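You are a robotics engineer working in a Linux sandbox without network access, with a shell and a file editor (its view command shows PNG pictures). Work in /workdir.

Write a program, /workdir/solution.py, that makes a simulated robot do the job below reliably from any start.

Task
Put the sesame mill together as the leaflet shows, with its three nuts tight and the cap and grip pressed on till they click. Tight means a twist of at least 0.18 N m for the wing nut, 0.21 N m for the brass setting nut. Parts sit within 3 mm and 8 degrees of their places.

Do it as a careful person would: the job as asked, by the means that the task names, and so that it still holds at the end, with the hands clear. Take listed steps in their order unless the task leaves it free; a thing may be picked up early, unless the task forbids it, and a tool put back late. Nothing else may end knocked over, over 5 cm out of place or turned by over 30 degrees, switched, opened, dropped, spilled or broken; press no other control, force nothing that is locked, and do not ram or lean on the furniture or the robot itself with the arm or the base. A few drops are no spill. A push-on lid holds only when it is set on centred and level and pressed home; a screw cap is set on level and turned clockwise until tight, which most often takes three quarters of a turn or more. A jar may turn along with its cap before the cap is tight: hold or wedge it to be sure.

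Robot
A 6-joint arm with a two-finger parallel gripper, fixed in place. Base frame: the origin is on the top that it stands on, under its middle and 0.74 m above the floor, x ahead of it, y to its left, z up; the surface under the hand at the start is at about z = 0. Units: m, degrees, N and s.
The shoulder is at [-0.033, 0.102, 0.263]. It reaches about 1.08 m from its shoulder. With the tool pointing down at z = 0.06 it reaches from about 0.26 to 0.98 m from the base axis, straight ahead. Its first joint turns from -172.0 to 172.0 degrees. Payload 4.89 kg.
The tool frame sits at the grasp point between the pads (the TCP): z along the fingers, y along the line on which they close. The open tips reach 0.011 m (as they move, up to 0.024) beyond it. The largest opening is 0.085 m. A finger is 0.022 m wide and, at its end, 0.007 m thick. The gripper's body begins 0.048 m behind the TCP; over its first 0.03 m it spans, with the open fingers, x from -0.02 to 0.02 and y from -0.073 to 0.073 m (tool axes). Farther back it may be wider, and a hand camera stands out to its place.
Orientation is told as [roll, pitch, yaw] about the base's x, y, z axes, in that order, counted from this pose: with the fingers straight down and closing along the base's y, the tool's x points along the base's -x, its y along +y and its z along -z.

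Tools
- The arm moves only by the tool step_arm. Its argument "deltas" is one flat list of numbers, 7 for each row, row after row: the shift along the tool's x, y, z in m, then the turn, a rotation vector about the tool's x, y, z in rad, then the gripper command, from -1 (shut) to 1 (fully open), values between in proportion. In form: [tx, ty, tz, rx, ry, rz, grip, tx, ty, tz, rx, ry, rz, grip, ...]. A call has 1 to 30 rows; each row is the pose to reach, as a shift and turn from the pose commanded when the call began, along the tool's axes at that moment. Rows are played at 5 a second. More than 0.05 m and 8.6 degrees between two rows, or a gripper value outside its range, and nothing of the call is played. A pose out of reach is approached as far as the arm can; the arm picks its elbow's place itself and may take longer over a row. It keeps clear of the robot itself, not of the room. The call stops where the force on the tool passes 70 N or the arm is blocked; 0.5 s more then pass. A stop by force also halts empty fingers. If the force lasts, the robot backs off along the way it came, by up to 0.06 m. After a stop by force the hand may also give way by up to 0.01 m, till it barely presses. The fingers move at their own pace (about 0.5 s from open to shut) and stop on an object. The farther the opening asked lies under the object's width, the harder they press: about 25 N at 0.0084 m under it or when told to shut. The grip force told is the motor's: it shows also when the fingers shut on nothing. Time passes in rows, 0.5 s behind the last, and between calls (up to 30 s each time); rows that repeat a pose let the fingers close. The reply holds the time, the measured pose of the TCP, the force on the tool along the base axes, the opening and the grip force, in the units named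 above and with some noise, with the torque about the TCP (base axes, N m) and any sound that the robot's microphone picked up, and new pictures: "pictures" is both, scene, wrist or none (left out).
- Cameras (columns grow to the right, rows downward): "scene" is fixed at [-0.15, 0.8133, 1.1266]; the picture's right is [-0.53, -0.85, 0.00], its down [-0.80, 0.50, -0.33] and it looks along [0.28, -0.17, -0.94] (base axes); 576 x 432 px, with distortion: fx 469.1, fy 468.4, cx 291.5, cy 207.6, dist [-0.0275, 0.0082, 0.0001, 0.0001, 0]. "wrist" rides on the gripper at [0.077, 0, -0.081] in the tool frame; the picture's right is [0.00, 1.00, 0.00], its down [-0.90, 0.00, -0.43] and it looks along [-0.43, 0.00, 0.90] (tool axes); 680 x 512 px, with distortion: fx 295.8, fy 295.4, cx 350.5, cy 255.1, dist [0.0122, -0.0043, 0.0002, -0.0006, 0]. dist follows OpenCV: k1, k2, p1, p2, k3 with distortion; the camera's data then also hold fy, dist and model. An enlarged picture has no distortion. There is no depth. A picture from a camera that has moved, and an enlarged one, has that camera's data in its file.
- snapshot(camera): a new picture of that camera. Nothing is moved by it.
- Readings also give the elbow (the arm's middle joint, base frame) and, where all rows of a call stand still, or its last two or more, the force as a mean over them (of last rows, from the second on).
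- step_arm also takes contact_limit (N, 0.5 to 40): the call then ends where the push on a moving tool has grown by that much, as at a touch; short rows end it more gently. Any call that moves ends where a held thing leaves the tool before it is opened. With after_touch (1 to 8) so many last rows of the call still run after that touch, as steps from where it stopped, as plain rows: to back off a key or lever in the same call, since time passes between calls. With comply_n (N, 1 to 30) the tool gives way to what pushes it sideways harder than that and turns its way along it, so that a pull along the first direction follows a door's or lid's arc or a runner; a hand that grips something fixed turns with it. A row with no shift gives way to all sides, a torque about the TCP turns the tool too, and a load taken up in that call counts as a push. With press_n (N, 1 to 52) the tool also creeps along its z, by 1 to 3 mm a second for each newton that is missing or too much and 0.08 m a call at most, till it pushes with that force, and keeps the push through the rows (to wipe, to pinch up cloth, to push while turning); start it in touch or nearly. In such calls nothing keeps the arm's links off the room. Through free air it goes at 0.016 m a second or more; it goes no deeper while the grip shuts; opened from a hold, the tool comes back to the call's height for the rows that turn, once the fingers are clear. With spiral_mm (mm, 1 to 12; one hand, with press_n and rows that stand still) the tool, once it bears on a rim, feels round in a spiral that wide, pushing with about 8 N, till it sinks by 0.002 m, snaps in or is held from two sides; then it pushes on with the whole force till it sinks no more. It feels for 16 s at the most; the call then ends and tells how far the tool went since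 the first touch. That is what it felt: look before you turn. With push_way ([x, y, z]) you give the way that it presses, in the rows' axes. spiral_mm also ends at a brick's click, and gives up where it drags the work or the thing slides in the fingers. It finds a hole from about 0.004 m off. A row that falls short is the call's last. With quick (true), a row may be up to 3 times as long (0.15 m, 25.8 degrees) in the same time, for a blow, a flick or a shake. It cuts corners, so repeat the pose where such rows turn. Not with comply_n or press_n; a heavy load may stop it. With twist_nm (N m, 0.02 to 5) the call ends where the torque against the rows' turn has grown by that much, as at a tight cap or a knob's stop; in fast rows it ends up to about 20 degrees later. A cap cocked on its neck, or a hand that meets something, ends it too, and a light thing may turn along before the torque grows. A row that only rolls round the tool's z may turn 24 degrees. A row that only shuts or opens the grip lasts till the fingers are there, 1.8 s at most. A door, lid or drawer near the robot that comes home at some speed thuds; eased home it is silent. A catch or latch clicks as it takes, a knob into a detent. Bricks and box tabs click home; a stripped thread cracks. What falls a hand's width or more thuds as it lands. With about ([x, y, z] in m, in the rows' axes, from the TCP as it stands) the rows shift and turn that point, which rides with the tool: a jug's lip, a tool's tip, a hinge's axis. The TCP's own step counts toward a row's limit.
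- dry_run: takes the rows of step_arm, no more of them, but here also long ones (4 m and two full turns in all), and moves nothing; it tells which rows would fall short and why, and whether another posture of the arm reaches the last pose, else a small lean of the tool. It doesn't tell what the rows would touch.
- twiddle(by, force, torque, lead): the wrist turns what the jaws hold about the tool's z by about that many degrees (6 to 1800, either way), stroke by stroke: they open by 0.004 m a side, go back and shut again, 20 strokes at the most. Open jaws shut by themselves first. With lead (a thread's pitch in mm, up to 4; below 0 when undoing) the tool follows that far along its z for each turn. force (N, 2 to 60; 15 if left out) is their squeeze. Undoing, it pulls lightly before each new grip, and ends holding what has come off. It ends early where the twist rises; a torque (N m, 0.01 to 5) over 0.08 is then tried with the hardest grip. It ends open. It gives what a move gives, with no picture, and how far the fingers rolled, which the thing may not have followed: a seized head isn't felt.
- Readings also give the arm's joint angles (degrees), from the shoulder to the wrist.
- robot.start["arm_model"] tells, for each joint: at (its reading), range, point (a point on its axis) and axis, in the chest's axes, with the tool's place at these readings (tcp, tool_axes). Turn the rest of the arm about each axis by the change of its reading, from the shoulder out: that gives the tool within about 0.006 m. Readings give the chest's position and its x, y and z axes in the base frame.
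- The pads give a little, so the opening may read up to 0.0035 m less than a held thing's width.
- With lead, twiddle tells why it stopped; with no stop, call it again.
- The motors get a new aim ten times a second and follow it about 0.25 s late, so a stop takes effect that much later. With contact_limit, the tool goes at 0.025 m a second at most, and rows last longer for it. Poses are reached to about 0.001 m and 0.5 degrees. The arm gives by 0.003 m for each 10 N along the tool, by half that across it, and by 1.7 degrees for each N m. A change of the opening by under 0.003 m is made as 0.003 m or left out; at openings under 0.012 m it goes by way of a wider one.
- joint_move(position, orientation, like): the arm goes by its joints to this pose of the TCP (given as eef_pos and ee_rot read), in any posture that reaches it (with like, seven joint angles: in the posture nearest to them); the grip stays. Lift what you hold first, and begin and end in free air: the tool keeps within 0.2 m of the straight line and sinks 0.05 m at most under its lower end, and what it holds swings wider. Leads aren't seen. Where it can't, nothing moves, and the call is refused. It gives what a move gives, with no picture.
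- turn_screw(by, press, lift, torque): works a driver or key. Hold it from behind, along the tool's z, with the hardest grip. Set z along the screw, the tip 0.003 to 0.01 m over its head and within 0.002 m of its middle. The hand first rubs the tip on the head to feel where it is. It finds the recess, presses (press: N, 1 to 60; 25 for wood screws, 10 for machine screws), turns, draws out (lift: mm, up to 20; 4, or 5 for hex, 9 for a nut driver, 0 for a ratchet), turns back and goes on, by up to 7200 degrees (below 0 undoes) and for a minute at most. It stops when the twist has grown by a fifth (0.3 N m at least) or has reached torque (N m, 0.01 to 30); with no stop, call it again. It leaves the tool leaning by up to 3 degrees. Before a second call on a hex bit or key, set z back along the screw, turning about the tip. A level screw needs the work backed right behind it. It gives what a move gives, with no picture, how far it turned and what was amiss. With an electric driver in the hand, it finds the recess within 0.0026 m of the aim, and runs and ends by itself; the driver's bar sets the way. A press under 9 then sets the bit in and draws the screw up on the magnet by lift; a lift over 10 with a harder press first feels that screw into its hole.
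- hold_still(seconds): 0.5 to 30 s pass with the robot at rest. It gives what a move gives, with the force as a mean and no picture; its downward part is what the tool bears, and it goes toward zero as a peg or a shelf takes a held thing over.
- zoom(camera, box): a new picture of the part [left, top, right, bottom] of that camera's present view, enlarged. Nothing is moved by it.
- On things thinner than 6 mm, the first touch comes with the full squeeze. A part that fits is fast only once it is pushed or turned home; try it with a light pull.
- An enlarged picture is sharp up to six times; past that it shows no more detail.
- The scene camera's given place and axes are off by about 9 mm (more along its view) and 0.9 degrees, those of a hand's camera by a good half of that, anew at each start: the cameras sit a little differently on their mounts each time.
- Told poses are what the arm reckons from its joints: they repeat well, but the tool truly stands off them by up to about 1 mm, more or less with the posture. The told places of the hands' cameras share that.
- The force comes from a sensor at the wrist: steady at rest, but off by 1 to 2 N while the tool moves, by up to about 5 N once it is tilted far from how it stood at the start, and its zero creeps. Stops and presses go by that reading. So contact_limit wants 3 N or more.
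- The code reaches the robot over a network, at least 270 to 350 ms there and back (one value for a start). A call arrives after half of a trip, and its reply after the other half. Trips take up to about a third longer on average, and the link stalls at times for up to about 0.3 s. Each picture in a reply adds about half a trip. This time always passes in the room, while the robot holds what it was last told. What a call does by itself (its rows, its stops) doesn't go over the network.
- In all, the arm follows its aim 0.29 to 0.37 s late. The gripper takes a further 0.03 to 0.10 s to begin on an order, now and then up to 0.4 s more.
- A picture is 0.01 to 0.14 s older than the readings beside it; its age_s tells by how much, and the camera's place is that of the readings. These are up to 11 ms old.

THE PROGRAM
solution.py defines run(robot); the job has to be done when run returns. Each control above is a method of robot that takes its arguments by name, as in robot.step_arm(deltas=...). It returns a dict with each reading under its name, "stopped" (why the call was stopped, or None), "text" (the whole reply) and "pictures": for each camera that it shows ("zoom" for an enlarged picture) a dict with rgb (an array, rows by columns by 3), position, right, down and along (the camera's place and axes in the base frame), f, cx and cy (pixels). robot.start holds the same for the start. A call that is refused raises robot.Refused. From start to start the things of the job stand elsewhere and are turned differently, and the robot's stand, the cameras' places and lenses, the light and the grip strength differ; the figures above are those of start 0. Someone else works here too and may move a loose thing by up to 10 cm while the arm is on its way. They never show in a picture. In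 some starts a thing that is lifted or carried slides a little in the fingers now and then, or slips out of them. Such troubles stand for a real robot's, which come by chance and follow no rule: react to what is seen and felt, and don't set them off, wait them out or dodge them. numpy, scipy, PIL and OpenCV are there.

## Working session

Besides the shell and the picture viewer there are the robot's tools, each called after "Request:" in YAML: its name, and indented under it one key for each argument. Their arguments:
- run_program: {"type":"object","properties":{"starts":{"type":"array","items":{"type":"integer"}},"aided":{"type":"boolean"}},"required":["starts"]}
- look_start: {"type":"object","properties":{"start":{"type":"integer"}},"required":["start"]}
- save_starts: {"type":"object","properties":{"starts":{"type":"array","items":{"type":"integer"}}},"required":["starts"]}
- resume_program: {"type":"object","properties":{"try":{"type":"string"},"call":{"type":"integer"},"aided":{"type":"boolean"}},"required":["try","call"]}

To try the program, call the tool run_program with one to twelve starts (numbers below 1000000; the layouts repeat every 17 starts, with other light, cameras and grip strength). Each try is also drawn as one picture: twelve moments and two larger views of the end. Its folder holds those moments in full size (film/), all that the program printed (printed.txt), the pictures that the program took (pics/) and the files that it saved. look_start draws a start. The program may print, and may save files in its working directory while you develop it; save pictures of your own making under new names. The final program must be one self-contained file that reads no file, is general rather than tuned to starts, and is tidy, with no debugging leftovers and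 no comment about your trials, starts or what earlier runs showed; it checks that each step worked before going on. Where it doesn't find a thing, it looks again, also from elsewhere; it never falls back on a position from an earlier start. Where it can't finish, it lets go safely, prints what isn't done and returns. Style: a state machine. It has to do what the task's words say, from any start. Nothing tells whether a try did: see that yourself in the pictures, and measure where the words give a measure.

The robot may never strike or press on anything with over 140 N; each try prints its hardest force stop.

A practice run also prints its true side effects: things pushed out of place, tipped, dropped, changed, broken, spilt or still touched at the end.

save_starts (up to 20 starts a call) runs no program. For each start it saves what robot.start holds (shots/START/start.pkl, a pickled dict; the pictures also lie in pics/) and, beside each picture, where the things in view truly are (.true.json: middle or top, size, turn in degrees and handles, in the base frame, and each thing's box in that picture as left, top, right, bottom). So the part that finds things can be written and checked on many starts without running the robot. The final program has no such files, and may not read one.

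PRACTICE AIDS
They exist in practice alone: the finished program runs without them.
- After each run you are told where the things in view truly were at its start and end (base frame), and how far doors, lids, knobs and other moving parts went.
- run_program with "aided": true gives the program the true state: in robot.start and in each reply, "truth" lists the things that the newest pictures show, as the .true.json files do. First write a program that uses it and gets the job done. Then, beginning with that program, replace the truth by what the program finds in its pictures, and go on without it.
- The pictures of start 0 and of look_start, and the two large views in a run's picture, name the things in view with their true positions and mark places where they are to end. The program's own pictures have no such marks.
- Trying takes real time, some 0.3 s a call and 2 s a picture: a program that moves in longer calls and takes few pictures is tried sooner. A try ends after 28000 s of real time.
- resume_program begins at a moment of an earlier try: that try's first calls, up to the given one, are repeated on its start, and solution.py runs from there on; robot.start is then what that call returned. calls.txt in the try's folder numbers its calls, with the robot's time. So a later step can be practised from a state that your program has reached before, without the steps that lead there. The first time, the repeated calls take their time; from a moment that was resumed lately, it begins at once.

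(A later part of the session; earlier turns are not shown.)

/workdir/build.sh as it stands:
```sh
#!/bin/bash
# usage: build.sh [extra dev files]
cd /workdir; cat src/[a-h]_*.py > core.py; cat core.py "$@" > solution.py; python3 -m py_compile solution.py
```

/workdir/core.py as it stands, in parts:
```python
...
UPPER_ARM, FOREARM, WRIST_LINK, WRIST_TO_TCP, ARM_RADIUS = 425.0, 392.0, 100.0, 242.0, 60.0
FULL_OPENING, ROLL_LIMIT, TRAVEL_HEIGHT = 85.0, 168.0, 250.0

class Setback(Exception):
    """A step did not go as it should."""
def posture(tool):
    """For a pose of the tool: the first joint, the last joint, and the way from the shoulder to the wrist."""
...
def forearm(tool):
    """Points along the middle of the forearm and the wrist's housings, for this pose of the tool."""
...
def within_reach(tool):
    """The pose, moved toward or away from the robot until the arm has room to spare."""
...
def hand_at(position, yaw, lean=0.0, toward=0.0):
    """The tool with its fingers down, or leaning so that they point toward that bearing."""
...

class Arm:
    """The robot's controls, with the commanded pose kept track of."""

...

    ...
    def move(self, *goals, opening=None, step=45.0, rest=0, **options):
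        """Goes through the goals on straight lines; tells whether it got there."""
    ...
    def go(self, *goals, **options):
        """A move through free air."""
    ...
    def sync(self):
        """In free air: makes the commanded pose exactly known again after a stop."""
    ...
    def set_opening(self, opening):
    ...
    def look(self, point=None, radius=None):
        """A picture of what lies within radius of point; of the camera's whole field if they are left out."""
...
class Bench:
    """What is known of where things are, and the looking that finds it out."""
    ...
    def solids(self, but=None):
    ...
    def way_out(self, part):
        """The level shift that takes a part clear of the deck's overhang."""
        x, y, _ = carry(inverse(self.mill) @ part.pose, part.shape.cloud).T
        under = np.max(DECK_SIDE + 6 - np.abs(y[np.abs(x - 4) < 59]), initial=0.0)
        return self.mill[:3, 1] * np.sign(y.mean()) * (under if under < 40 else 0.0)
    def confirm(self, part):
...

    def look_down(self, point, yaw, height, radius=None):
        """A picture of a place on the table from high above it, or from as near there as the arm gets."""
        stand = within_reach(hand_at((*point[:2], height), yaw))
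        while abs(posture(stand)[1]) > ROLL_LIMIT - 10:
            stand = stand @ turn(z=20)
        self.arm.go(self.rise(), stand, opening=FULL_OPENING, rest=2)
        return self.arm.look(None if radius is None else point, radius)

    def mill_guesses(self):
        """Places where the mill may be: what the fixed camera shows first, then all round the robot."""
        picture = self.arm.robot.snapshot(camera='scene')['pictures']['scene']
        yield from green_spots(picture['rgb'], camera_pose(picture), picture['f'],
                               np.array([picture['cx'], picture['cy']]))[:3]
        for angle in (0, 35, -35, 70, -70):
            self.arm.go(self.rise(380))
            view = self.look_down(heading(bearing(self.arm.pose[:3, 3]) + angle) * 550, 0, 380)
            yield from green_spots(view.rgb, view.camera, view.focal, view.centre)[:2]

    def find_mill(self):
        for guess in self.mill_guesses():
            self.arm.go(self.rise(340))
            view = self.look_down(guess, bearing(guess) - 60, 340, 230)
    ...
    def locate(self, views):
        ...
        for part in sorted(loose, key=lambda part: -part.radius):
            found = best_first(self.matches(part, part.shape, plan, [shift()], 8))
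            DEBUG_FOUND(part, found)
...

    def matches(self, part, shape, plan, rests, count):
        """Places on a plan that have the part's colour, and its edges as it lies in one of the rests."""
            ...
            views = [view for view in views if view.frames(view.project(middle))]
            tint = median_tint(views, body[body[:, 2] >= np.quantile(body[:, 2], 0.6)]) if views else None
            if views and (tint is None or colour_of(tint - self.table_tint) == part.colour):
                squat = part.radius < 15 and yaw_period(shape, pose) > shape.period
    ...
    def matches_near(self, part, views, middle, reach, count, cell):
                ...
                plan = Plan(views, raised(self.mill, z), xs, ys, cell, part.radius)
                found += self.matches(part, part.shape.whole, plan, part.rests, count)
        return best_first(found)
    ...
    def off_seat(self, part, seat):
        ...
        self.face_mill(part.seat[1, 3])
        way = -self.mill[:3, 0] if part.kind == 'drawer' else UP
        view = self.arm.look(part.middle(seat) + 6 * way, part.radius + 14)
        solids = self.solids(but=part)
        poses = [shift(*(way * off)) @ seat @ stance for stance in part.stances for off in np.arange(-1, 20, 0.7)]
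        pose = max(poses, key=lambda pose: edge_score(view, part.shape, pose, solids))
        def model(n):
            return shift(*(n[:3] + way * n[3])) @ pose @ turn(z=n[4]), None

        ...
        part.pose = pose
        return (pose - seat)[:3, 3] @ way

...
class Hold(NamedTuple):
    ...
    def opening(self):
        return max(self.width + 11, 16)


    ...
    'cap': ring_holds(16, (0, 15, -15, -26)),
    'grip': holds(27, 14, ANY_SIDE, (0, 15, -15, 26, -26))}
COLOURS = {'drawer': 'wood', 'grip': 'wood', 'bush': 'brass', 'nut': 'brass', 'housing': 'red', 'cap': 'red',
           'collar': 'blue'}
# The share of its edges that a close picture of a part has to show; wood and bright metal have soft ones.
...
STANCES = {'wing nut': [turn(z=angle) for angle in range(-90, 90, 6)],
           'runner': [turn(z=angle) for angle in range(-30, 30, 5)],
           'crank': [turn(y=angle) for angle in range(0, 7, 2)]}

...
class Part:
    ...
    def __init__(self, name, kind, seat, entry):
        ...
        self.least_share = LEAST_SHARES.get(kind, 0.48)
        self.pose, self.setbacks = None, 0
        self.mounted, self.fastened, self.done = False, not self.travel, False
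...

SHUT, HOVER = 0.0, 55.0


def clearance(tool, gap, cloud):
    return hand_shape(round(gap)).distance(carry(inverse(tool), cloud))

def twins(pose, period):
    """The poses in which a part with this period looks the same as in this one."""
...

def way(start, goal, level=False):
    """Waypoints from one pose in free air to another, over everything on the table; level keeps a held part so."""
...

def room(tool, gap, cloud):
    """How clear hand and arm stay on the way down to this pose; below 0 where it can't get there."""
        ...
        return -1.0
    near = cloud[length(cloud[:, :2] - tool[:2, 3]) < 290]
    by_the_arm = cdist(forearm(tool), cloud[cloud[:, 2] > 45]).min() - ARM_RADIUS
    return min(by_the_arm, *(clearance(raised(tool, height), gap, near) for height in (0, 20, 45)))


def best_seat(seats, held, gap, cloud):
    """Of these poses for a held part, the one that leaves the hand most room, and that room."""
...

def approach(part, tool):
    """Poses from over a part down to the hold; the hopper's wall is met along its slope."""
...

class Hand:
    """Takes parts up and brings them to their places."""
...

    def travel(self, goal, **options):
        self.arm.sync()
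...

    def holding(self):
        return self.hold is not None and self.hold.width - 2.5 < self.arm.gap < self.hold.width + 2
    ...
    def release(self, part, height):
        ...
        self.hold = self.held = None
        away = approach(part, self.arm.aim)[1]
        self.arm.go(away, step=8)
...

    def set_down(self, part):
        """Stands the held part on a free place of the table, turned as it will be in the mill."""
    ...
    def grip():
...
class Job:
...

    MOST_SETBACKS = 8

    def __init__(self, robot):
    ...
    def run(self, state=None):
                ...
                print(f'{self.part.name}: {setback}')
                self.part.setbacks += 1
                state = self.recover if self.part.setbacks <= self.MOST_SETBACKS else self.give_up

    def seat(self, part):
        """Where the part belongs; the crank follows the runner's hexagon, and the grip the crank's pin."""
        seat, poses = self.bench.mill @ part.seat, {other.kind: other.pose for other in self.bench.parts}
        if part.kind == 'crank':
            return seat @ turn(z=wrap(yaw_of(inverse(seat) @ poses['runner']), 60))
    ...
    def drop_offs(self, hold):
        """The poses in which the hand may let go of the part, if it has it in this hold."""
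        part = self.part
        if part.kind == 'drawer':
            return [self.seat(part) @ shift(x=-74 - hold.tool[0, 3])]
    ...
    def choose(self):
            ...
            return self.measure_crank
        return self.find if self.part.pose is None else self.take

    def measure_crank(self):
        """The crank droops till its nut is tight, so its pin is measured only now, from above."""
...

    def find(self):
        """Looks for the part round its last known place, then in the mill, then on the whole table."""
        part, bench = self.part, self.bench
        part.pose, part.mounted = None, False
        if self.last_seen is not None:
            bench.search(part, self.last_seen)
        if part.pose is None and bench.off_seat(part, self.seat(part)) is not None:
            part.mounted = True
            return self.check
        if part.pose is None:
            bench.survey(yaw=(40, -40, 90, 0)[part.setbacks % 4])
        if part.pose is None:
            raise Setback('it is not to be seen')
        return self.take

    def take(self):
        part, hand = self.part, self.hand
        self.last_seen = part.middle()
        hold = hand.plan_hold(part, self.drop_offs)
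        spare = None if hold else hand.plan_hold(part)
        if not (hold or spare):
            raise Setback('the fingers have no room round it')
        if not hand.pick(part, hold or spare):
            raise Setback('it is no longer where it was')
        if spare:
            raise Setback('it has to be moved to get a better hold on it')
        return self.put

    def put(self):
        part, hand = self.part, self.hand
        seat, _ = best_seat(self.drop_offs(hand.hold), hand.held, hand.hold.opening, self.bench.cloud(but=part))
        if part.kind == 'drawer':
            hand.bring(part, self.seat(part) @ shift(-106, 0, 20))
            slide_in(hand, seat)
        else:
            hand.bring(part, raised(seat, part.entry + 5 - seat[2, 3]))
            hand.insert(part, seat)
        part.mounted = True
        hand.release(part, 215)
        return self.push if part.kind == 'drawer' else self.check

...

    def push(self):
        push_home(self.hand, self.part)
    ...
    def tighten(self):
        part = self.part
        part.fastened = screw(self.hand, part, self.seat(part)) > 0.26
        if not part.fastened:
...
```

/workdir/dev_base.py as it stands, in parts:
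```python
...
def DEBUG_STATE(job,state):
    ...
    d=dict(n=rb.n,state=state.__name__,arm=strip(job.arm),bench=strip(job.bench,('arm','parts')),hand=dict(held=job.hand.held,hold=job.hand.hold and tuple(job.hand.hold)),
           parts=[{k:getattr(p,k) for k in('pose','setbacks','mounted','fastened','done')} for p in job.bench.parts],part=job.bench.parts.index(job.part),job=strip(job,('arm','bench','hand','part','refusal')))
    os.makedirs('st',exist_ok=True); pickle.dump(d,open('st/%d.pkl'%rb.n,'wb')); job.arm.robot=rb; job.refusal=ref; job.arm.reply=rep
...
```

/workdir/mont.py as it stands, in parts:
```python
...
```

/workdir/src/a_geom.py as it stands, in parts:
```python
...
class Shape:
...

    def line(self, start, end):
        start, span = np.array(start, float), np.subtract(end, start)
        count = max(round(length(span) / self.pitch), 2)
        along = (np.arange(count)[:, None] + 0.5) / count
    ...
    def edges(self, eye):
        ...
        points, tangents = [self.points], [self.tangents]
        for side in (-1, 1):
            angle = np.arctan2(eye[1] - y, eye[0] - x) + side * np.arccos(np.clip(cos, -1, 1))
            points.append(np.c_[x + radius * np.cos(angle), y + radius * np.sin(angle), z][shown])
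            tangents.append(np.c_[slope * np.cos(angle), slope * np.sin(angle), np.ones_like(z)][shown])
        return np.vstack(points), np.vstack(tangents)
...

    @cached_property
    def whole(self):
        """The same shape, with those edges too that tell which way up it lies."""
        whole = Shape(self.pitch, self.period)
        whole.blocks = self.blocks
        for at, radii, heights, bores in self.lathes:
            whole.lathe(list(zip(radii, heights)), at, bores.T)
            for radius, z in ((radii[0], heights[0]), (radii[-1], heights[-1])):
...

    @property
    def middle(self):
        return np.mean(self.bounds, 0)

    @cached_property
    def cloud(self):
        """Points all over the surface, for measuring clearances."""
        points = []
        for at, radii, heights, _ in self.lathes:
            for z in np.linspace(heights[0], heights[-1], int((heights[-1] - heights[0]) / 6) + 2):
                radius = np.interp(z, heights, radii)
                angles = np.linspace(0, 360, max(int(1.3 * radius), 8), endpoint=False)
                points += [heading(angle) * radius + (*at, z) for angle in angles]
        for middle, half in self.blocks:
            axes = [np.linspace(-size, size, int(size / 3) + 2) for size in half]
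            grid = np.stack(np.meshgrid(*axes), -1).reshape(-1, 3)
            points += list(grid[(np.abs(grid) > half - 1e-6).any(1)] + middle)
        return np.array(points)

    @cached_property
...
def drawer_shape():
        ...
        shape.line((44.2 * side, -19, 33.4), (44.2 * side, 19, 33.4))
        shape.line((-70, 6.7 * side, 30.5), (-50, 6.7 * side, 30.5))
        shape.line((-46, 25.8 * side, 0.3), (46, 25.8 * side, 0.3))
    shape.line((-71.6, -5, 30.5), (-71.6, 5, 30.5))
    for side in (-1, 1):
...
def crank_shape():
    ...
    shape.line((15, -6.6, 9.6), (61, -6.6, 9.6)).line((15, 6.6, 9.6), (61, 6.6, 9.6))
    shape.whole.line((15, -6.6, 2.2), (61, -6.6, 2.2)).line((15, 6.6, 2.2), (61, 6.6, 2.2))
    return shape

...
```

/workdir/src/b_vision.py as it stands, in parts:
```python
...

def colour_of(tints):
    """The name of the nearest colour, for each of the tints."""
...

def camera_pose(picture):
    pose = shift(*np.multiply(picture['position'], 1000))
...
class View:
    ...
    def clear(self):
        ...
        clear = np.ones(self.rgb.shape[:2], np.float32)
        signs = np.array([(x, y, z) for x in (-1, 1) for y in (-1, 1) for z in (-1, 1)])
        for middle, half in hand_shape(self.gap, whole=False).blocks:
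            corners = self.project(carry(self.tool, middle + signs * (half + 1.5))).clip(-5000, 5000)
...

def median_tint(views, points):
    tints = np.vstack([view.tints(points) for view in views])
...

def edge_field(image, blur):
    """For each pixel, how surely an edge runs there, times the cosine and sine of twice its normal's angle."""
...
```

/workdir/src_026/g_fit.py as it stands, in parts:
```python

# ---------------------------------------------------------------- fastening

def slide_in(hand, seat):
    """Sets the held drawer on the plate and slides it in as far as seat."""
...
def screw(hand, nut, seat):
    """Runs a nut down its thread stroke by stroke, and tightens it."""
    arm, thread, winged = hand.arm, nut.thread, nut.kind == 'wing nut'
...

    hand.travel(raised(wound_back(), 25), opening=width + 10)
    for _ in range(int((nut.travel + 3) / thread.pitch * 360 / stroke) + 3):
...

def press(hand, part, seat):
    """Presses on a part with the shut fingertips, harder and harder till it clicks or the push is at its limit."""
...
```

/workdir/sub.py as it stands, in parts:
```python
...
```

View /workdir/tmp/a.png

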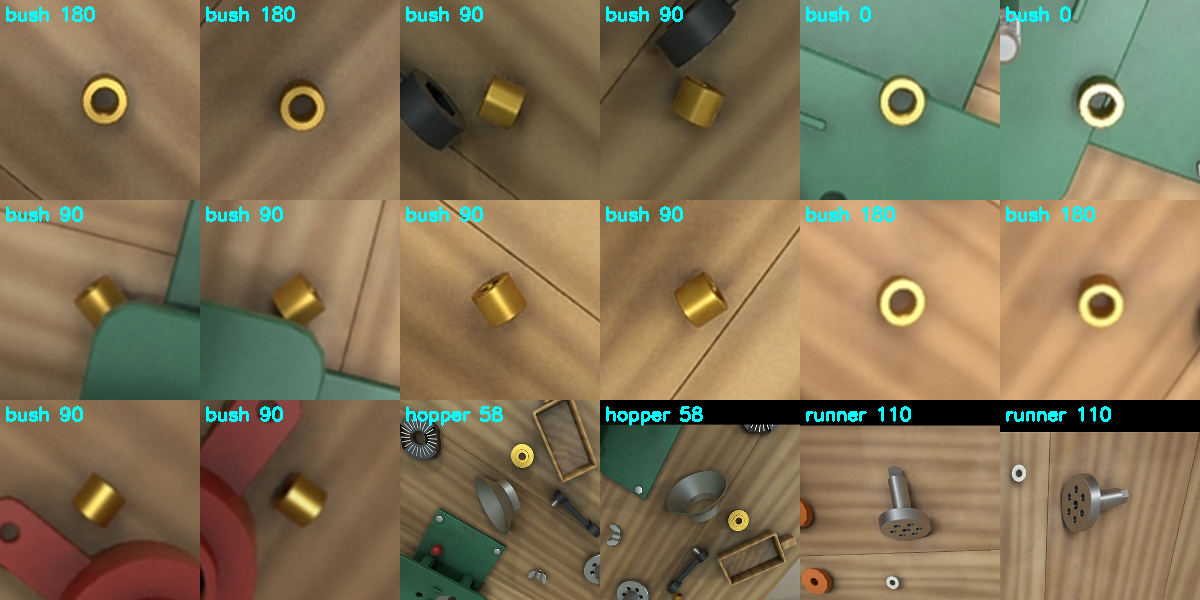

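```bash
cd /workdir; cat > t19.py <<'E'
from devlib import *
import glob
for f in sorted(glob.glob('runs/026_*/drop*hopper.pkl')+glob.glob('runs/026_*/drop*runner.pkl')+glob.glob('runs/026_*/drop*grip.pkl')):
    d=pickle.load(open(f,'rb')); t=d['truth']; c=np.multiply(t['centre'],1000)
    if c[2]<0: continue
    b=Bench(None,leaflet_order()); b.mill,b.table_tint,b.leaflet=d['mill'],d['tint'],d['leaflet']
    for p,q in zip(b.parts,d['poses']): p.pose=q
    p=next(p for p in b.parts if p.name==d['name']); m=carry(inverse(b.mill),c)
    for key,cell in (('far',1),('close',.9)):
        views=[mkview(v) for v in d[key]]
        plan=Plan(views,b.mill,(m[0]-60,m[0]+60),(m[1]-60,m[1]+60),cell,p.radius); free=plan.free_cells(b.solids(but=p))
        pose=plan.matches(p.shape.whole,p.rests[1],1,free)[0]; body=carry(pose,p.shape.body); tint=median_tint(views,body[body[:,2]>=np.quantile(body[:,2],.6)])
        print(p.kind,t['tilt'],key,np.round(m),'free',free[len(free)//2,free.shape[1]//2],np.round(p.middle(pose)-c),len(body),tint is not None and (tint-b.table_tint,str(colour_of(tint-b.table_tint))))
E
python3 t19.py
```

```text
grip 83 far [-147. -158.   13.] free True [ 0.  1. -0.] 2539 (array([ 0.09, -0.15]), 'wood')
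grip 83 close [-147. -158.   13.] free True [-0.  1. -0.] 2539 (array([ 0.09, -0.15]), 'wood')
hopper 58 far [-195.   13.   30.] free True [0. 0. 0.] 64 (array([-0.05,  0.07]), 'table')
hopper 58 close [-195.   13.   30.] free True [1. 1. 0.] 64 (array([-0.08,  0.1 ]), 'table')
grip 83 far [   4. -153.   17.] free False [-41.  20.  -4.] 2539 (array([-0.  ,  0.01]), 'table')
grip 83 close [   4. -153.   17.] free False [-41.  20.  -4.] 2539 (array([-0.  ,  0.02]), 'table')
grip 83 far [-317.  142.   13.] free True [ 1.  0. -0.] 2539 (array([ 0.09, -0.14]), 'wood')
grip 83 close [-317.  142.   13.] free True [ 1. -0. -0.] 2539 (array([ 0.09, -0.14]), 'wood')
grip 83 far [  17. -278.   13.] free True [-2. -1. -0.] 2539 (array([ 0.07, -0.13]), 'wood')
grip 83 close [  17. -278.   13.] free True [-1. -0. -0.] 2539 (array([ 0.08, -0.14]), 'wood')
grip 83 far [-175. -281.   13.] free True [ 0. -2. -0.] 2539 (array([ 0.07, -0.14]), 'wood')
grip 83 close [-175. -281.   13.] free True [ 1. -1. -0.] 2539 (array([ 0.09, -0.14]), 'wood')
grip 180 far [ -5. -85.  18.] free True [ 2.  2. -5.] 2539 (array([ 0.02, -0.02]), 'table')
grip 180 close [ -5. -85.  18.] free True [-33. -15.  -5.] 2539 (array([-0.03,  0.02]), 'table')
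runner 110 far [-114. -346.   19.] free True [-1.  2. -0.] 757 (array([-0.05,  0.08]), 'table')
runner 110 close [-114. -346.   19.] free True [-1.  2. -0.] 757 (array([-0.13,  0.2 ]), 'grey')
```

```bash
cd /workdir; python3 - <<'X'
from sub import *
between(B,'def colour_of(','def camera_pose','''def colour_miss(tint, colour):
    """How much farther the tint lies from this colour than from the nearest one."""
    return length(tint - TINTS[colour]) - length(tint - list(TINTS.values())).min()


''')
between(B,'def median_tint(','def edge_field','''def median_tint(views, points, least=0.0):
    """The tint at these points; None unless the pictures show the least share of them."""
    tints = np.vstack([view.tints(points) for view in views])
    shown = ~np.isnan(tints[:, 0])
    return np.median(tints[shown], 0) if shown.mean() > least else None


''')
sub(D,'self.matches(part, part.shape, plan, [shift()], 8)','self.matches(part, part.shape, plan, [shift()], 8, 0.0)')
sub(D,'plan, part.rests, count)','plan, part.rests, count, 0.2)')
sub(D,'def matches(self, part, shape, plan, rests, count):','def matches(self, part, shape, plan, rests, count, colour_slack):')
sub(D,'0.6)]) if views else None','0.6)], 0.4) if views else None')
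sub(D,'colour_of(tint - self.table_tint) == part.colour','colour_miss(tint - self.table_tint, part.colour) <= colour_slack')
X
grep -n colour_of src/*; ./build.sh dev_base.py
cat > t20.py <<'E'
"""regression of the first survey against the poses that each run went on to confirm"""
from devlib import *
import glob,sys,os
OUT={}
core.DEBUG_FOUND=lambda part,found: OUT.__setitem__(part.name,found)
def one(r):
    d=load(sorted(glob.glob(r+'/plan*.pkl'))[0])
    sts=sorted(glob.glob(r+'/st/*.pkl'),key=lambda f:int(os.path.basename(f)[:-4])); ref=next(s for s in (pickle.load(open(f,'rb')) for f in sts) if s['parts'][0]['pose'] is not None)
    b=Bench(None,leaflet_order()); b.mill,b.table_tint,b.leaflet=d['mill'],d['tint'],d['leaflet']; b.locate(d['views']); bad=[]; worst=0; gap=(9,'')
    for p in b.parts:
        if p.pose is None: bad.append(p.name+' NONE'); continue
        e=min((length(p.middle()-p.middle(q['pose']))+(abs(wrap(yaw_of(p.pose)-yaw_of(q['pose']),p.shape.period))/3 if p.shape.period else 0)) for o,q in zip(b.parts,ref['parts']) if o.kind==p.kind and q['pose'] is not None)
        if e>2: bad.append('%s %.0f'%(p.name,e))
        f=OUT[p.name]; o=[m for m in f[1:] if length(p.middle(m.pose)-p.middle())>10]
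        if o and not p.name.startswith('first'): gap=min(gap,(f[0].merit/max(o[0].merit,.01),p.name))
    return r[5:],bad,'least share %.2f'%min(f[0].share for f in OUT.values() if f),'closest rival %.2f %s'%gap
from multiprocessing import Pool
cv2.setNumThreads(1)
for r in Pool(2).imap(one,[r for a in sys.argv[1:] for r in sorted(glob.glob(a)) if glob.glob(r+'/st/*.pkl') and glob.glob(r+'/plan*.pkl')]): print(*r)
E
export OMP_NUM_THREADS=1; time python3 t20.py 'runs/02[345]_*'; python3 t18.py bush hopper runner grip spacer | cut -c1-150
```

```text
023_start2 [] least share 0.74 closest rival 1.06 drawer
024_start10 [] least share 0.73 closest rival 1.10 drawer
024_start11 [] least share 0.62 closest rival 1.13 drawer
024_start15 [] least share 0.71 closest rival 1.04 drawer
024_start8 [] least share 0.78 closest rival 1.12 drawer
025_start0 [] least share 0.72 closest rival 1.17 drawer
025_start1 [] least share 0.77 closest rival 1.13 drawer
025_start11 [] least share 0.68 closest rival 1.16 drawer
025_start12 [] least share 0.79 closest rival 1.15 drawer
025_start13 [] least share 0.73 closest rival 1.18 drawer
025_start14 [] least share 0.68 closest rival 1.14 drawer
025_start3 [] least share 0.69 closest rival 1.28 drawer
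025_start4 [] least share 0.76 closest rival 1.20 drawer
025_start5 [] least share 0.65 closest rival 1.24 drawer
025_start6 [] least share 0.62 closest rival 1.88 drawer
025_start7 [] least share 0.70 closest rival 1.10 drawer
025_start9 [] least share 0.71 closest rival 1.13 drawer
bush 180 | far r[0] t0:0.81/0.91@2 w - | close t0@1 t0:0.40/0.79@1 t90:0.11/0.59@2 prop 0.39 1+1s
bush 90 | far r[0] t90:0.52/0.85@1 w - | close t90@1 t90:0.39/0.93@1 t90:0.16/0.71@2 prop 0.34 1+1s
bush 0 | far r[0] t0:0.78/0.90@1 w - | close t0@1 t0:0.46/0.76@1 t90:0.11/0.50@2 prop 0.48 1+2s
bush 90 | far r[0] t90:0.35/0.74@1 w - | close t90@1 t90:0.25/0.68@1 t90:0.16/0.69@2 prop 0.27 1+2s
bush 90 | far r[0] t90:0.49/0.86@0 w - | close t90@1 t90:0.38/0.91@1 t90:0.13/0.74@1 prop 0.32 1+1s
bush 180 | far r[0] t0:0.72/0.88@0 w - | close t0@1 t0:0.46/0.73@1 t90:0.10/0.49@1 prop 0.45 1+1s
bush 90 | far r[0] t90:0.47/0.84@1 w - | close t90@1 t90:0.40/0.88@1 t90:0.11/0.47@2 prop 0.41 1+1s
grip 180 | far r[0] t180:0.54/0.91@1 w t83:0.12/0.52@82 | close t180@1 t180:0.22/0.79@1 t0:0.06/0.49@1 prop 0.23 4+2s
grip 83 | far r[0] t83:0.22/0.65@2 w t180:0.12/0.45@89 | close t83@2 t83:0.17/0.64@2 t0:0.07/0.42@7 prop 0.19 3+2s
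grip 83 | far r[0] t83:0.33/0.76@2 w t83:0.06/0.51@32 | close t83@1 t83:0.16/0.62@1 t0:0.05/0.35@8 prop 0.15 3+2s
grip 83 | far r[0] t83:0.22/0.61@1 w t180:0.11/0.37@116 | close t83@1 t83:0.16/0.62@1 t0:0.04/0.28@8 prop 0.15 2+2s
grip 83 | far r[0] t83:0.23/0.66@2 w t180:0.11/0.38@115 | close t83@1 t83:0.18/0.68@1 t0:0.05/0.40@8 prop 0.17 3+2s
grip 83 | far r[] - w t180:0.10/0.41@105 | close NONE  prop  4+0s
hopper 58 | far r[0] t58:0.51/0.81@1 w t180:0.01/0.15@80 | close t58@1 t58:0.37/0.71@1 prop 0.48 2+2s
runner 110 | far r[0] t110:0.54/0.86@0 w t0:0.03/0.27@101 | close t110@0 t110:0.29/0.72@0 t0:0.01/0.24@25 prop 0.30 3+3s
spacer 90 | far r[0] t90:0.53/0.86@1 w - | close t90@1 t90:0.31/0.83@1 t0:0.06/0.39@3 prop 0.37 1+1s
spacer 180 | far r[0] t0:0.70/0.83@2 w t90:0.21/0.54@75 | close t0@1 t0:0.38/0.68@1 t90:0.07/0.44@2 prop 0.42 3+1s
spacer 180 | far r[0] t0:0.79/0.92@1 w t90:0.46/0.80@222 | close t0@1 t0:0.36/0.77@1 t90:0.06/0.44@2 prop 0.37 2+1s
spacer 180 | far r[0] t0:0.79/0.87@1 w t90:0.24/0.60@61 | close t0@0 t0:0.43/0.74@0 t90:0.08/0.45@2 prop 0.46 2+1s
spacer 90 | far r[0] t90:0.61/0.91@0 w t0:0.21/0.43@211 | close t90@0 t90:0.33/0.79@0 t0:0.05/0.32@3 prop 0.39 1+1s
spacer 180 | far r[0] t0:0.68/0.79@0 w t90:0.12/0.52@121 | close t0@0 t0:0.35/0.70@0 t90:0.05/0.37@3 prop 0.34 1+1s
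spacer 180 | far r[0] t0:0.58/0.76@1 w - | close t0@0 t0:0.36/0.73@0 t90:0.06/0.39@3 prop 0.36 1+1s
real	2m25.987s
user	4m25.866s
sys	0m6.844s
```

```bash
cd /workdir; python3 - <<'X'
from sub import *
# weights for the edges that tell one end from the other
sub(A,'''    def line(self, start, end):
        start, span = np.array(start, float), np.subtract(end, start)
        count = max(round(length(span) / self.pitch), 2)''','''    def line(self, start, end, weight=1):
        start, span = np.array(start, float), np.subtract(end, start)
        count = max(round(weight * length(span) / self.pitch), 2)''')
sub(A,'shape.line((-70, 6.7 * side, 30.5), (-50, 6.7 * side, 30.5))','shape.line((-70, 6.7 * side, 30.5), (-50, 6.7 * side, 30.5), weight=3)')
sub(A,'shape.line((-71.6, -5, 30.5), (-71.6, 5, 30.5))','shape.line((-71.6, -5, 30.5), (-71.6, 5, 30.5), weight=3)')
sub(A,'''    shape.whole.line((15, -6.6, 2.2), (61, -6.6, 2.2)).line((15, 6.6, 2.2), (61, 6.6, 2.2))
''','''    for side in (-1, 1):
        shape.whole.line((15, 6.6 * side, 2.2), (61, 6.6 * side, 2.2))
        shape.whole.line((CRANK_THROW + 3.8 * side, 0, 13), (CRANK_THROW + 3.8 * side, 0, 23), weight=3)
''')
sub(A,'''    @cached_property
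    def body(self):''','''    @cached_property
    def corners(self):
        """The eight corners of each block."""
        return np.array([middle + half * list(product((-1, 1), repeat=3)) for middle, half in self.blocks])

    @cached_property
    def body(self):''')
# stands keep clear
between(D,'    def look_down(','    def mill_guesses','''    def look_down(self, point, yaw, height, radius=None):
        """A picture of a place from above it, or from as near there as the hand has room."""
        stand = within_reach(hand_at((*point[:2], height), yaw))
        while abs(posture(stand)[1]) > ROLL_LIMIT - 10:
            stand = stand @ turn(z=20)
        if self.leaflet is None:
            self.arm.go(self.rise(), stand, opening=FULL_OPENING, rest=2)
        else:
            self.arm.go(*way(self.arm.aim, self.clear_stand(stand)), opening=FULL_OPENING, rest=2)
        return self.arm.look(None if radius is None else point, radius)

    def clear_stand(self, stand):
        """The pose, moved up and toward the mill's front till nothing is near the hand."""
        cloud = self.cloud()
        for _ in range(20):
            if room(stand, FULL_OPENING, cloud) > 15 and carry(inverse(self.mill), stand[:3, 3])[0] < 200:
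                return stand
            stand = within_reach(shift(*(-10 * self.mill[:3, 0] + 15 * UP * (stand[2, 3] < 300))) @ stand)
        return self.rise()

''')
sub(D,'''        x, y, _ = carry(inverse(self.mill) @ part.pose, part.shape.cloud).T
        under = np.max(DECK_SIDE + 6 - np.abs(y[np.abs(x - 4) < 59]), initial=0.0)''','''        x, y, z = carry(inverse(self.mill) @ part.pose, part.shape.cloud).T
        under = np.max(DECK_SIDE + 6 - np.abs(y[(np.abs(x - 4) < 59) & (z < 46)]), initial=0.0)''')
sub(D,'''        way = -self.mill[:3, 0] if part.kind == 'drawer' else UP
        view = self.arm.look(part.middle(seat) + 6 * way,''','''        out = -self.mill[:3, 0] if part.kind == 'drawer' else UP
        view = self.arm.look(part.middle(seat) + 6 * out,''')
sub(D,'shift(*(way * off))','shift(*(out * off))'); sub(D,'n[:3] + way * n[3]','n[:3] + out * n[3]'); sub(D,'[:3, 3] @ way','[:3, 3] @ out')
# way and room move to the arm's section
s=open(F).read(); i=s.index('def clearance('); j=s.index('def twins('); k=s.index('def way('); l=s.index('def best_seat(')
moved=s[k:l].replace('def room(',s[i:j]+'def room(')
open(F,'w').write(s[:i]+s[j:k]+s[l:])
sub(F,'SHUT, HOVER = 0.0, 55.0\n\n\n','')
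sub(C,'class Arm:',moved+'class Arm:')
sub(C,'FULL_OPENING, ROLL_LIMIT, TRAVEL_HEIGHT = 85.0, 168.0, 250.0','SHUT, FULL_OPENING, ROLL_LIMIT, HOVER, TRAVEL_HEIGHT = 0.0, 85.0, 168.0, 55.0, 250.0')
sub(C,'''    near = cloud[length(cloud[:, :2] - tool[:2, 3]) < 290]
    by_the_arm = cdist(forearm(tool), cloud[cloud[:, 2] > 45]).min() - ARM_RADIUS
''','''    near, links = cloud[length(cloud[:, :2] - tool[:2, 3]) < 290], forearm(tool)
    by_the_arm = min(cdist(links, cloud[cloud[:, 2] > 45]).min(), links[:, 2].min() - 10) - ARM_RADIUS
''')
sub(B,'''        signs = np.array([(x, y, z) for x in (-1, 1) for y in (-1, 1) for z in (-1, 1)])
''','''        signs = np.array(list(product((-1, 1), repeat=3)))
''')
# pinches
sub(E,'''        return max(self.width + 11, 16)
''','''        return min(max(self.width + 11, 16), FULL_OPENING)

    def corners(self):
        """The corners of the hand, shut on the part and open, in the tool frame."""
        return np.vstack([hand_shape(round(gap)).corners for gap in (self.width, self.opening)]).reshape(-1, 3)
''')
sub(E,'''COLOURS = {''','''

def across(width, z, x=0.0, sides=range(0, 180, 30)):
    """Places where the pads can meet a part from two sides: frames that close along their y, and the width."""
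    return [(upright(x, 0, z, side), width) for side in sides]


def through(height, x, y):
    return [(shift(x, y, height / 2) @ turn(x=90), height)]


PINCHES = {
    'drawer': (sum((across(52, z, x, [0]) for x in (-30, 0, 30) for z in (8, 26)), [])
               + through(34, 0, -20) + through(34, 0, 20)),
    'bush': across(16, 6.5), 'spacer': across(16, 6), 'collar': across(22, 4), 'cap': across(16, 5),
    'disc': across(50, 6, sides=[0]) + across(56, 6, sides=[60, 90, 120]),
    'runner': across(20, 25) + across(20, 45) + across(56, 6),
    'housing': across(70, 20) + across(44, 38),
    'wing nut': across(34, 14, sides=[90]),
    'hopper': across(51, 6),
    'crank': across(28, 6, 0, [0]) + across(14, 6, 32, [0]) + through(12, 0, -10) + through(12, 0, 10),
    'nut': across(32, 9),
    'grip': across(27, 26) + across(21, 7)}
COLOURS = {''')
sub(E,'''    'grip': holds(27, 14, ANY_SIDE, (0, 15, -15, 26, -26))}

''','''    'grip': holds(27, 14, ANY_SIDE, (0, 15, -15, 26, -26))}

''')
sub(E,'''           'runner': [turn(z=angle) for angle in range(-30, 30, 5)],
           'crank': [turn(y=angle) for angle in range(0, 7, 2)]}''','''           'disc': [turn(z=angle) for angle in range(-90, 90, 6)],
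           'runner': [turn(z=angle) for angle in range(-30, 30, 5)],
           'crank': [turn(y=angle) for angle in range(0, 15, 2)]}''')
sub(E,'self.pose, self.setbacks = None, 0','self.pose, self.steps = None, 0')
sub(E,'''    @property
    def radius(self):
        return length(np.subtract(*self.shape.bounds)) / 2
''','''    @property
    def radius(self):
        return length(np.subtract(*self.shape.bounds)) / 2

    def foot(self):
        return carry(self.pose, self.shape.cloud)[:, 2].min()

    def pinch_holds(self):
        """Holds with level jaws and any lean, whichever way up the part lies; a shallow one costs more."""
        for frame, width in PINCHES[self.kind]:
            at = self.pose @ frame
            slope = abs(at[2, 1])
            if slope < 0.36:
                level = hand_at(at[:3, 3] - UP * slope * width / 2, bearing(at[:3, 1]) - 90)
                width *= np.sqrt(1 - slope ** 2)
                for half, lean, off, depth in product((0, 180), range(-40, 71, 10), (-6, 0, 6), (1, 3, 6, 10)):
                    tool = level @ turn(z=half) @ turn(y=lean) @ shift(off, 0, depth - tip_reach(width))
                    yield Hold(inverse(self.pose) @ tool, width, 9 / depth + abs(off) / 6 + abs(lean) / 40)
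''')
between(F,'def approach(','class Hand','''def approach(tool):
    """Poses from over a hold down to it; the last stretch runs in the plane of the pads."""
    back = UP - tool[2, 1] * tool[:3, 1]
    near = shift(*(back / length(back) * (15 + 10 * abs(tool[2, 1])))) @ tool
    return [raised(near, HOVER - 15), near, tool]


def above_floor(part, holds):
    """Those of the holds in which the hand stays over what the part lies on."""
    floor = part.foot() + 0.4
    return [hold for hold in holds if carry(part.pose @ hold.tool, hold.corners())[:, 2].min() > floor]


# Directions, in the tool frame, that may point up when a part is set down.
SLANTS = np.array([(turn(y=-lean) @ turn(x=side))[:3, 2] * -1 for lean in range(-45, 71, 5) for side in range(-50, 51, 10)])
SLANTS = SLANTS[SLANTS[:, 2] < -0.33]


def landing(part, hold):
    """The pose over the origin in which a part in this hold is best let go, and what that costs.

    It should be as upright as it can, yet not have far to fall when the hand is just clear of the table.
    """
    held = inverse(hold.tool)
    ups = np.vstack([held[:3, 2], SLANTS])
    foot = (carry(held, part.shape.cloud) @ ups.T).min(0)
    lowest = np.minimum(foot, (hold.corners() @ ups.T).min(0) - 1)
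    costs = np.degrees(np.arccos(np.clip(ups @ held[:3, 2], -1, 1))) / 6 + (foot - lowest) / 3
    best = costs.argmin()
    tool = shift(z=-lowest[best])
    tool[:3, :3] = Rotation.align_vectors([UP], [ups[best]])[0].as_matrix()
    return shift(*-part.middle(tool @ held)[:2]) @ tool @ held, costs[best]


''')
between(F,'    def travel(','    def holding(','''    def way_to(self, goal):
        level = self.hold is not None and abs(goal[2, 2] - self.arm.aim[2, 2]) < 0.05
        return way(self.arm.aim, goal, level)

    def travel(self, goal, **options):
        self.arm.sync()
        self.arm.go(*self.way_to(goal), rest=2, **options)

    def can_reach(self, tool):
        return self.arm.can_go(*self.way_to(approach(tool)[0]), tool)

    def plan_hold(self, part, seats):
        """The best hold for taking the part up and setting it on one of seats(hold); None if there is none."""
        cloud, ranked = self.bench.cloud(but=part), []
        for hold in above_floor(part, part.holds):
            tool = part.pose @ hold.tool
            free = room(tool, hold.opening, cloud)
            if free > 0.5:
                ranked.append((hold.cost - min(free, 12) + abs(posture(tool)[1]) / 100, hold))
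        for _, hold in sorted(ranked, key=lambda entry: entry[0]):
            if (best_seat(seats(hold), inverse(hold.tool), hold.opening, cloud)[1] > 0.5
                    and self.can_reach(part.pose @ hold.tool)):
                return hold
        return None

    def plan_shift(self, part):
        """The best hold for standing the part upright, or more nearly so, on a free place; None if there is none."""
        cloud, own = self.bench.cloud(but=part), carry(part.pose, part.shape.cloud)
        holds = [hold for hold in above_floor(part, part.pinch_holds())
                 if clearance(part.pose @ hold.tool, hold.width + 3, own) > 0.5
                 and all(clearance(tool, hold.opening, own) > 2 for tool in approach(part.pose @ hold.tool)[1:])]
        holds += above_floor(part, part.holds) if tilt_of(part.pose) < 20 or part.kind == 'hopper' else []
        for hold in sorted(holds, key=lambda hold: hold.cost + landing(part, hold)[1]):
            if room(part.pose @ hold.tool, hold.opening, cloud) > 1 and self.can_reach(part.pose @ hold.tool):
                return hold
        return None

    def hover(self, part, hold):
        self.travel(approach(part.pose @ hold.tool)[0], opening=hold.opening)

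    def grasp(self, part, hold):
        """Comes down from over the part, and shuts the fingers on it."""
        arm = self.arm
        arm.move(*approach(part.pose @ hold.tool), step=8, contact_limit=7, rest=2)
        if length((arm.aim - part.pose @ hold.tool)[:3, 3]) > 1.5:
            raise Setback(f'the fingers met something beside the {part.name}')
        self.hold, self.held = hold, inverse(arm.pose) @ part.pose
        self.held[1, 3] = inverse(hold.tool)[1, 3]
        arm.set_opening(SHUT)
        if not self.holding():
            raise Setback(f'the {part.name} is not between the pads')

    def lift(self, part):
        loose = raised(self.arm.aim, 4)
        clear = shift(*self.bench.way_out(part)) @ loose
        self.arm.go(loose, clear, raised(clear, 12), step=8)

''')
sub(F,'away = approach(part, self.arm.aim)[1]','away = approach(self.arm.aim)[1]')
between(F,'    def set_down(',None,'''    def free_places(self, part, pose, cloud):
        """The pose moved to places on the table, the clearest first, and turned as the part will be in the mill."""
        mill, period = self.bench.mill, part.shape.period or 15
        places = [carry(mill, (x, y, 0)) for x in range(-200, 41, 30) for y in range(-280, 241, 30)]
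        places.sort(key=lambda place: length((place - self.arm.pose[:3, 3])[:2]) / 20
                    - min(length(cloud[:, :2] - place[:2]).min() - part.radius, 70))
        yaws = sorted(range(0, 360, 15), key=lambda yaw: abs(wrap(yaw + yaw_of(pose) - yaw_of(mill @ part.seat), period)))
        return [upright(*place[:2], 0, yaw) @ pose for place in places[:30] for yaw in yaws]

    def set_down(self, part):
        """Lets go of the held part on a free place of the table, as nearly upright as the hold allows."""
        arm, hold, cloud = self.arm, self.hold, self.bench.cloud(but=part)
        for pose in self.free_places(part, landing(part, hold)[0], cloud):
            tool = pose @ hold.tool
            if abs(posture(tool)[1]) < 130 and room(tool, hold.opening, cloud) > 8 and self.can_reach(tool):
                self.travel(raised(tool, 25))
                arm.move(raised(tool, -1), step=5, contact_limit=5, rest=1)
                self.release(part, 120)
                return
        raise Setback('there is no free place to set it down')
''')
# the screw
between(G,'''    hand.travel(raised(wound_back(), 25)''','def press(','''    def tighten(idle):
        """Turns on in small steps till the twist is reached, or it proves that the nut still runs free."""
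        twists = [0.0]
        while max(twists) < thread.tight and len(twists) < (37 if max(twists) > 0.1 else 11):
            roll(3, 3)
            twists.append(arm.twist - idle)
        DEBUG_NOTE('tighten', nut.name, _, round(foot, 1), np.round(twists, 2), arm.gap)
        return max(twists)

    hand.travel(raised(wound_back(), 25), opening=width + 10)
    snug, twist = False, 0.0
    for _ in range(int((nut.travel + 3) / thread.pitch * 2) + 8):
        idle, begun = grip(), posture(arm.pose)[1]
        if snug:
            snug, twist = False, tighten(idle)
            if twist >= thread.tight:
                break
        else:
            per_row = 12 if foot > seat[2, 3] + 1.5 else 7
            snug = not roll(min(stroke, 29 * per_row, ROLL_LIMIT - 3 - begun), per_row, twist_nm=0.09)
        foot = max(foot - thread.pitch * (posture(arm.pose)[1] - begun) / 360, seat[2, 3])
        yaw = yaw_of(arm.pose @ FINGERS_DOWN)
        if twist > FIRM_TWIST:
            break
        let_go()
    arm.set_opening(width + 12)
    arm.go(raised(arm.aim, 30), step=10)
    return twist > FIRM_TWIST


''')
sub(G,'''            if twist >= thread.tight:
                break
''','')
sub(G,'and tightens it."""','and tightens it; tells whether it is tight."""')
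sub(G,'def slide_in(','FIRM_TWIST = 0.26  # N m; more than either kind of nut has to have\n\n\ndef slide_in(')
sub(G,'fastening\n\n','fastening\n\n')
# the job
sub(H,'    MOST_SETBACKS = 8\n','    MOST_STEPS = 50  # for one part\n')
between(H,'                self.part.setbacks += 1','    def seat(','''                state = self.recover
            self.part.steps += 1
            if self.part.steps > self.MOST_STEPS:
                state = self.give_up()

''')
between(H,'    def find(self)','    def put(self)','''    def find(self):
        """Looks for the part round its last known place, then on its seat, then on the whole table."""
        part, bench = self.part, self.bench
        part.pose, part.mounted, seat = None, False, self.seat(part)
        by_its_seat = self.last_seen is not None and length((self.last_seen - seat[:3, 3])[:2]) < 60
        if self.last_seen is not None and not by_its_seat:
            bench.search(part, self.last_seen)
        if part.pose is None and bench.off_seat(part, seat) is not None:
            part.mounted = True
            return self.check
        if by_its_seat:
            bench.search(part, self.last_seen)
        if part.pose is None:
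            bench.hunt(part, bench.survey(yaw=(40, -40, 90, 0, -90)[part.steps % 5]), bench.mill[:3, 3], 600)
        if part.pose is None:
            raise Setback('it is not to be seen')
        return self.take

    def take(self):
        part, hand = self.part, self.hand
        self.last_seen = part.middle()
        hold = hand.plan_hold(part, self.drop_offs) if tilt_of(part.pose) < 20 else None
        if hold is None:
            return self.stand_up
        hand.hover(part, hold)
        if not self.bench.confirm(part):
            raise Setback('it is no longer where it was')
        hand.grasp(part, hold)
        hand.lift(part)
        return self.put

    def stand_up(self):
        """Moves a part that has fallen over, or that can't be taken for its seat where it is, to a free place."""
        part, hand = self.part, self.hand
        hold = hand.plan_shift(part)
        if hold is None:
            raise Setback('the fingers have no room round it')
        hand.hover(part, hold)
        hand.grasp(part, hold)
        hand.lift(part)
        hand.set_down(part)
        self.last_seen = part.middle()
        return self.find

''')
between(H,'''        part = self.part
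        off = self.bench.off_seat''','    def push(self)','''        part, seat = self.part, self.seat(self.part)
        off = self.bench.off_seat(part, seat)
        if off is None:
            part.mounted, self.last_seen = False, seat[:3, 3]
            raise Setback('it is not in its place')
        if part.kind == 'drawer' and off > 2:
            return self.push
        if off < part.travel + 3 and not part.fastened:
            return self.tighten if part.thread else self.press_on
        if off > 3 or part.kind == 'disc' and abs(wrap(yaw_of(inverse(seat) @ part.pose), 180)) > 5:
            return self.reseat
        part.done = True
        return self.choose

    def reseat(self):
        """Takes hold of a part that hangs over its seat or stands askew on it, and lowers it again."""
        part, hand = self.part, self.hand
        seat = min(self.drop_offs(part.holds[0]), key=lambda seat: length(turn_vector(inverse(seat) @ part.pose)))
        hold = hand.plan_hold(part, lambda hold: [seat])
        if hold is None:
            raise Setback('the fingers have no room round it')
        hand.hover(part, hold)
        hand.grasp(part, hold)
        over = raised(seat, part.pose[2, 3] + 1.5 - seat[2, 3])
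        self.arm.move(over @ inverse(hand.held), step=3, contact_limit=10, rest=1)
        hand.insert(part, seat)
        hand.release(part, 215)
        return self.check

''')
sub(H,'self.seat(part)) > 0.26','self.seat(part))')
sub(H,'''        return self.find if self.part.pose is None else self.take

    def measure_crank''','''        return self.find if self.part.pose is None else self.take

    def measure_crank''')
s=open('dev_base.py').read().replace("'setbacks'","'steps'"); open('dev_base.py','w').write(s)
X
./build.sh dev_base.py; sed -n '/^def screw/,/^def press/p' src/g_fit.py | tail -45
cat > t21.py <<'E'
"""offline: which hold would stand each tumbled rest up, on a free table"""
from devlib import *
import sys,time
j=job_at('025_start0',sorted(int(f.split('/')[-1][:-4]) for f in __import__('glob').glob('runs/025_start0/st/*.pkl'))[3]); b=j.bench
for p in b.parts: p.pose=None
def one(a):
    i,r=a; p=b.parts[i]; out=[]; t0=time.time()
    for yaw in (0,70,200):
        p.pose=b.mill@upright(-120,-220,0,yaw)@p.rests[r]; h=j.hand.plan_shift(p)
        if h is None: out.append('NONE'); continue
        t=p.pose@h.tool; pose,c=landing(p,h); t2=pose@h.tool
        ang=lambda t:(np.degrees(np.arctan2(t[2,0],-t[2,2])),np.degrees(np.arcsin(t[2,1])))
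        out.append('w%.0f c%.1f pick%.0f,%.0f put%.0f,%.0f tilt%.0f fall%.0f'%(h.width,h.cost,*ang(t),*ang(t2),tilt_of(pose),carry(pose,p.shape.cloud)[:,2].min()))
    p.pose=None
    return '%s t%.0f: '%(p.kind,tilt_of(p.rests[r]))+' | '.join(dict.fromkeys(out))+' %.0fs'%((time.time()-t0)/3)
from multiprocessing import Pool
for r in Pool(2).imap(one,[(i,r) for i,p in enumerate(b.parts) if not p.name.startswith('second') and (len(sys.argv)<2 or p.kind in sys.argv[1:]) for r in range(1,len(p.rests))]): print(r)
E
OMP_NUM_THREADS=1 python3 t21.py
```

```text
    def grip():
        """Takes the nut, and tells the twist that the hand reads when it is free."""
        arm.sync()
        arm.move(wound_back(), step=7, contact_limit=8, rest=1)
        idle = arm.twist
        arm.set_opening(SHUT)
        if abs(arm.gap - width) > 2.5:
            raise Setback(f'the {nut.name} is not between the pads')
        return idle

    def let_go():
        arm.set_opening(width + 10)
        lift = 20 * winged
        arm.go(raised(arm.aim, lift), raised(wound_back(), lift), rest=1)

    def tighten(idle):
        """Turns on in small steps till the twist is reached, or it proves that the nut still runs free."""
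        twists = [0.0]
        while max(twists) < thread.tight and len(twists) < (37 if max(twists) > 0.1 else 11):
            roll(3, 3)
            twists.append(arm.twist - idle)
        DEBUG_NOTE('tighten', nut.name, _, round(foot, 1), np.round(twists, 2), arm.gap)
        return max(twists)

    hand.travel(raised(wound_back(), 25), opening=width + 10)
    snug, twist = False, 0.0
    for _ in range(int((nut.travel + 3) / thread.pitch * 2) + 8):
        idle, begun = grip(), posture(arm.pose)[1]
        if snug:
            snug, twist = False, tighten(idle)
        else:
            per_row = 12 if foot > seat[2, 3] + 1.5 else 7
            snug = not roll(min(stroke, 29 * per_row, ROLL_LIMIT - 3 - begun), per_row, twist_nm=0.09)
        foot = max(foot - thread.pitch * (posture(arm.pose)[1] - begun) / 360, seat[2, 3])
        yaw = yaw_of(arm.pose @ FINGERS_DOWN)
        if twist > FIRM_TWIST:
            break
        let_go()
    arm.set_opening(width + 12)
    arm.go(raised(arm.aim, 30), step=10)
    return twist > FIRM_TWIST


def press(hand, part, seat):
drawer t90: w34 c0.9 pick0,0 put50,50 tilt40 fall0 | w34 c0.9 pick-0,0 put30,-50 tilt40 fall-0 | w34 c0.9 pick0,-0 put35,-50 tilt40 fall-0 2s
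drawer t90: w34 c0.9 pick0,0 put-45,50 tilt40 fall-0 | w34 c0.9 pick-0,0 put-45,50 tilt40 fall0 | w34 c0.9 pick-0,0 put40,50 tilt40 fall0 2s
drawer t180: w52 c2.6 pick70,0 put-45,-0 tilt65 fall0 | w52 c1.6 pick-30,0 put70,-10 tilt80 fall2 5s
drawer t90: w52 c1.4 pick-20,0 put70,0 tilt0 fall0 | w52 c1.9 pick40,-0 put-50,0 tilt0 fall-0 | w52 c1.4 pick-20,0 put70,-0 tilt0 fall0 7s
bush t90: w16 c3.5 pick-20,-0 put65,-0 tilt5 fall5 | w16 c3.5 pick-20,0 put65,0 tilt5 fall5 0s
disc t90: w56 c2.4 pick-20,-0 put65,-0 tilt5 fall2 | w56 c2.4 pick-20,0 put65,0 tilt5 fall2 0s
disc t90: w50 c2.4 pick-20,0 put65,0 tilt5 fall2 | w50 c3.5 pick40,-0 put-45,0 tilt5 fall1 | w50 c2.4 pick-20,0 put65,-0 tilt5 fall2 0s
disc t180: w50 c4.8 pick-30,0 put70,0 tilt80 fall-0 | w56 c4.8 pick-30,0 put70,0 tilt80 fall-0 0s
runner t110: w56 c1.4 pick-20,-0 put65,-0 tilt25 fall0 | w20 c1.6 pick-30,-0 put80,0 tilt0 fall0 | w20 c1.6 pick-30,0 put80,0 tilt0 fall0 1s
housing t90: w69 c2.1 pick-10,0 put70,0 tilt10 fall-0 | w69 c2.4 pick-20,0 put70,0 tilt0 fall0 1s
housing t90: w70 c2.1 pick-10,-0 put70,-0 tilt10 fall-0 | w70 c2.2 pick-30,0 put60,0 tilt0 fall0 | w70 c2.2 pick-30,0 put60,0 tilt0 fall-0 1s
housing t90: w69 c2.1 pick-10,-0 put70,-0 tilt10 fall-0 | w69 c2.4 pick-20,0 put70,-0 tilt0 fall-0 | w69 c2.4 pick-20,-0 put70,0 tilt0 fall0 1s
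housing t180: w70 c1.9 pick-40,0 put70,0 tilt70 fall-0 | w70 c2.5 pick-40,0 put70,-0 tilt70 fall-0 | w70 c1.9 pick-40,0 put70,0 tilt70 fall0 3s
spacer t90: w16 c3.5 pick-20,-0 put65,-0 tilt5 fall6 | w16 c3.5 pick-20,0 put65,0 tilt5 fall6 0s
wing nut t90: w32 c9.0 pick-0,-0 put65,0 tilt25 fall-0 | w32 c9.0 pick0,0 put65,0 tilt25 fall-0 | w32 c9.0 pick-0,0 put65,0 tilt25 fall-0 0s
wing nut t90: w32 c9.0 pick0,0 put65,0 tilt25 fall-0 | w32 c9.0 pick-0,0 put65,0 tilt25 fall0 | w32 c9.0 pick0,-0 put65,-0 tilt25 fall0 0s
hopper t58: w3 c0.0 pick66,-22 put0,-45 tilt0 fall0 | w3 c0.0 pick57,-13 put0,-45 tilt0 fall0 0s
hopper t180: w51 c2.5 pick-40,0 put70,0 tilt70 fall-0 | w51 c3.6 pick70,0 put-45,-0 tilt65 fall0 2s
crank t90: w12 c0.9 pick0,-0 put-45,50 tilt40 fall0 | w12 c0.9 pick0,0 put30,-50 tilt40 fall-0 | w12 c0.9 pick-0,0 put35,-50 tilt40 fall-0 0s
crank t90: w12 c0.9 pick-0,-0 put5,50 tilt40 fall-0 | w12 c0.9 pick0,0 put40,50 tilt40 fall0 0s
crank t172: w14 c2.5 pick-40,0 put70,0 tilt62 fall-0 | w14 c2.2 pick-30,-0 put70,-0 tilt88 fall0 | w14 c2.5 pick-40,-0 put70,0 tilt62 fall-0 1s
collar t90: w22 c2.0 pick-20,-0 put65,-0 tilt5 fall9 | w22 c2.0 pick-20,0 put65,0 tilt5 fall9 0s
nut t90: w32 c1.4 pick-20,-0 put65,-0 tilt5 fall5 | w32 c2.4 pick-20,0 put65,0 tilt5 fall0 0s
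nut t180: w32 c4.5 pick-20,0 put65,0 tilt95 fall1 | w32 c4.5 pick-20,0 put65,-0 tilt95 fall1 | w32 c4.5 pick-20,-0 put65,0 tilt95 fall1 0s
cap t90: w16 c3.5 pick-20,-0 put65,-0 tilt5 fall7 | w16 c3.5 pick-20,0 put65,0 tilt5 fall7 0s
cap t180: w16 c4.0 pick-40,0 put65,0 tilt75 fall3 | w16 c4.0 pick-40,0 put65,-0 tilt75 fall3 | w16 c4.0 pick-40,-0 put65,-0 tilt75 fall3 1s
grip t83: w27 c1.1 pick-10,-0 put73,-0 tilt0 fall1 | w27 c1.4 pick-20,0 put63,-0 tilt0 fall-0 | w27 c1.4 pick-20,-0 put63,0 tilt0 fall0 0s
grip t180: w21 c3.5 pick-40,0 put70,0 tilt70 fall1 | w21 c3.5 pick-40,0 put70,-0 tilt70 fall1 | w21 c3.5 pick-40,-0 put70,-0 tilt70 fall1 2s
```

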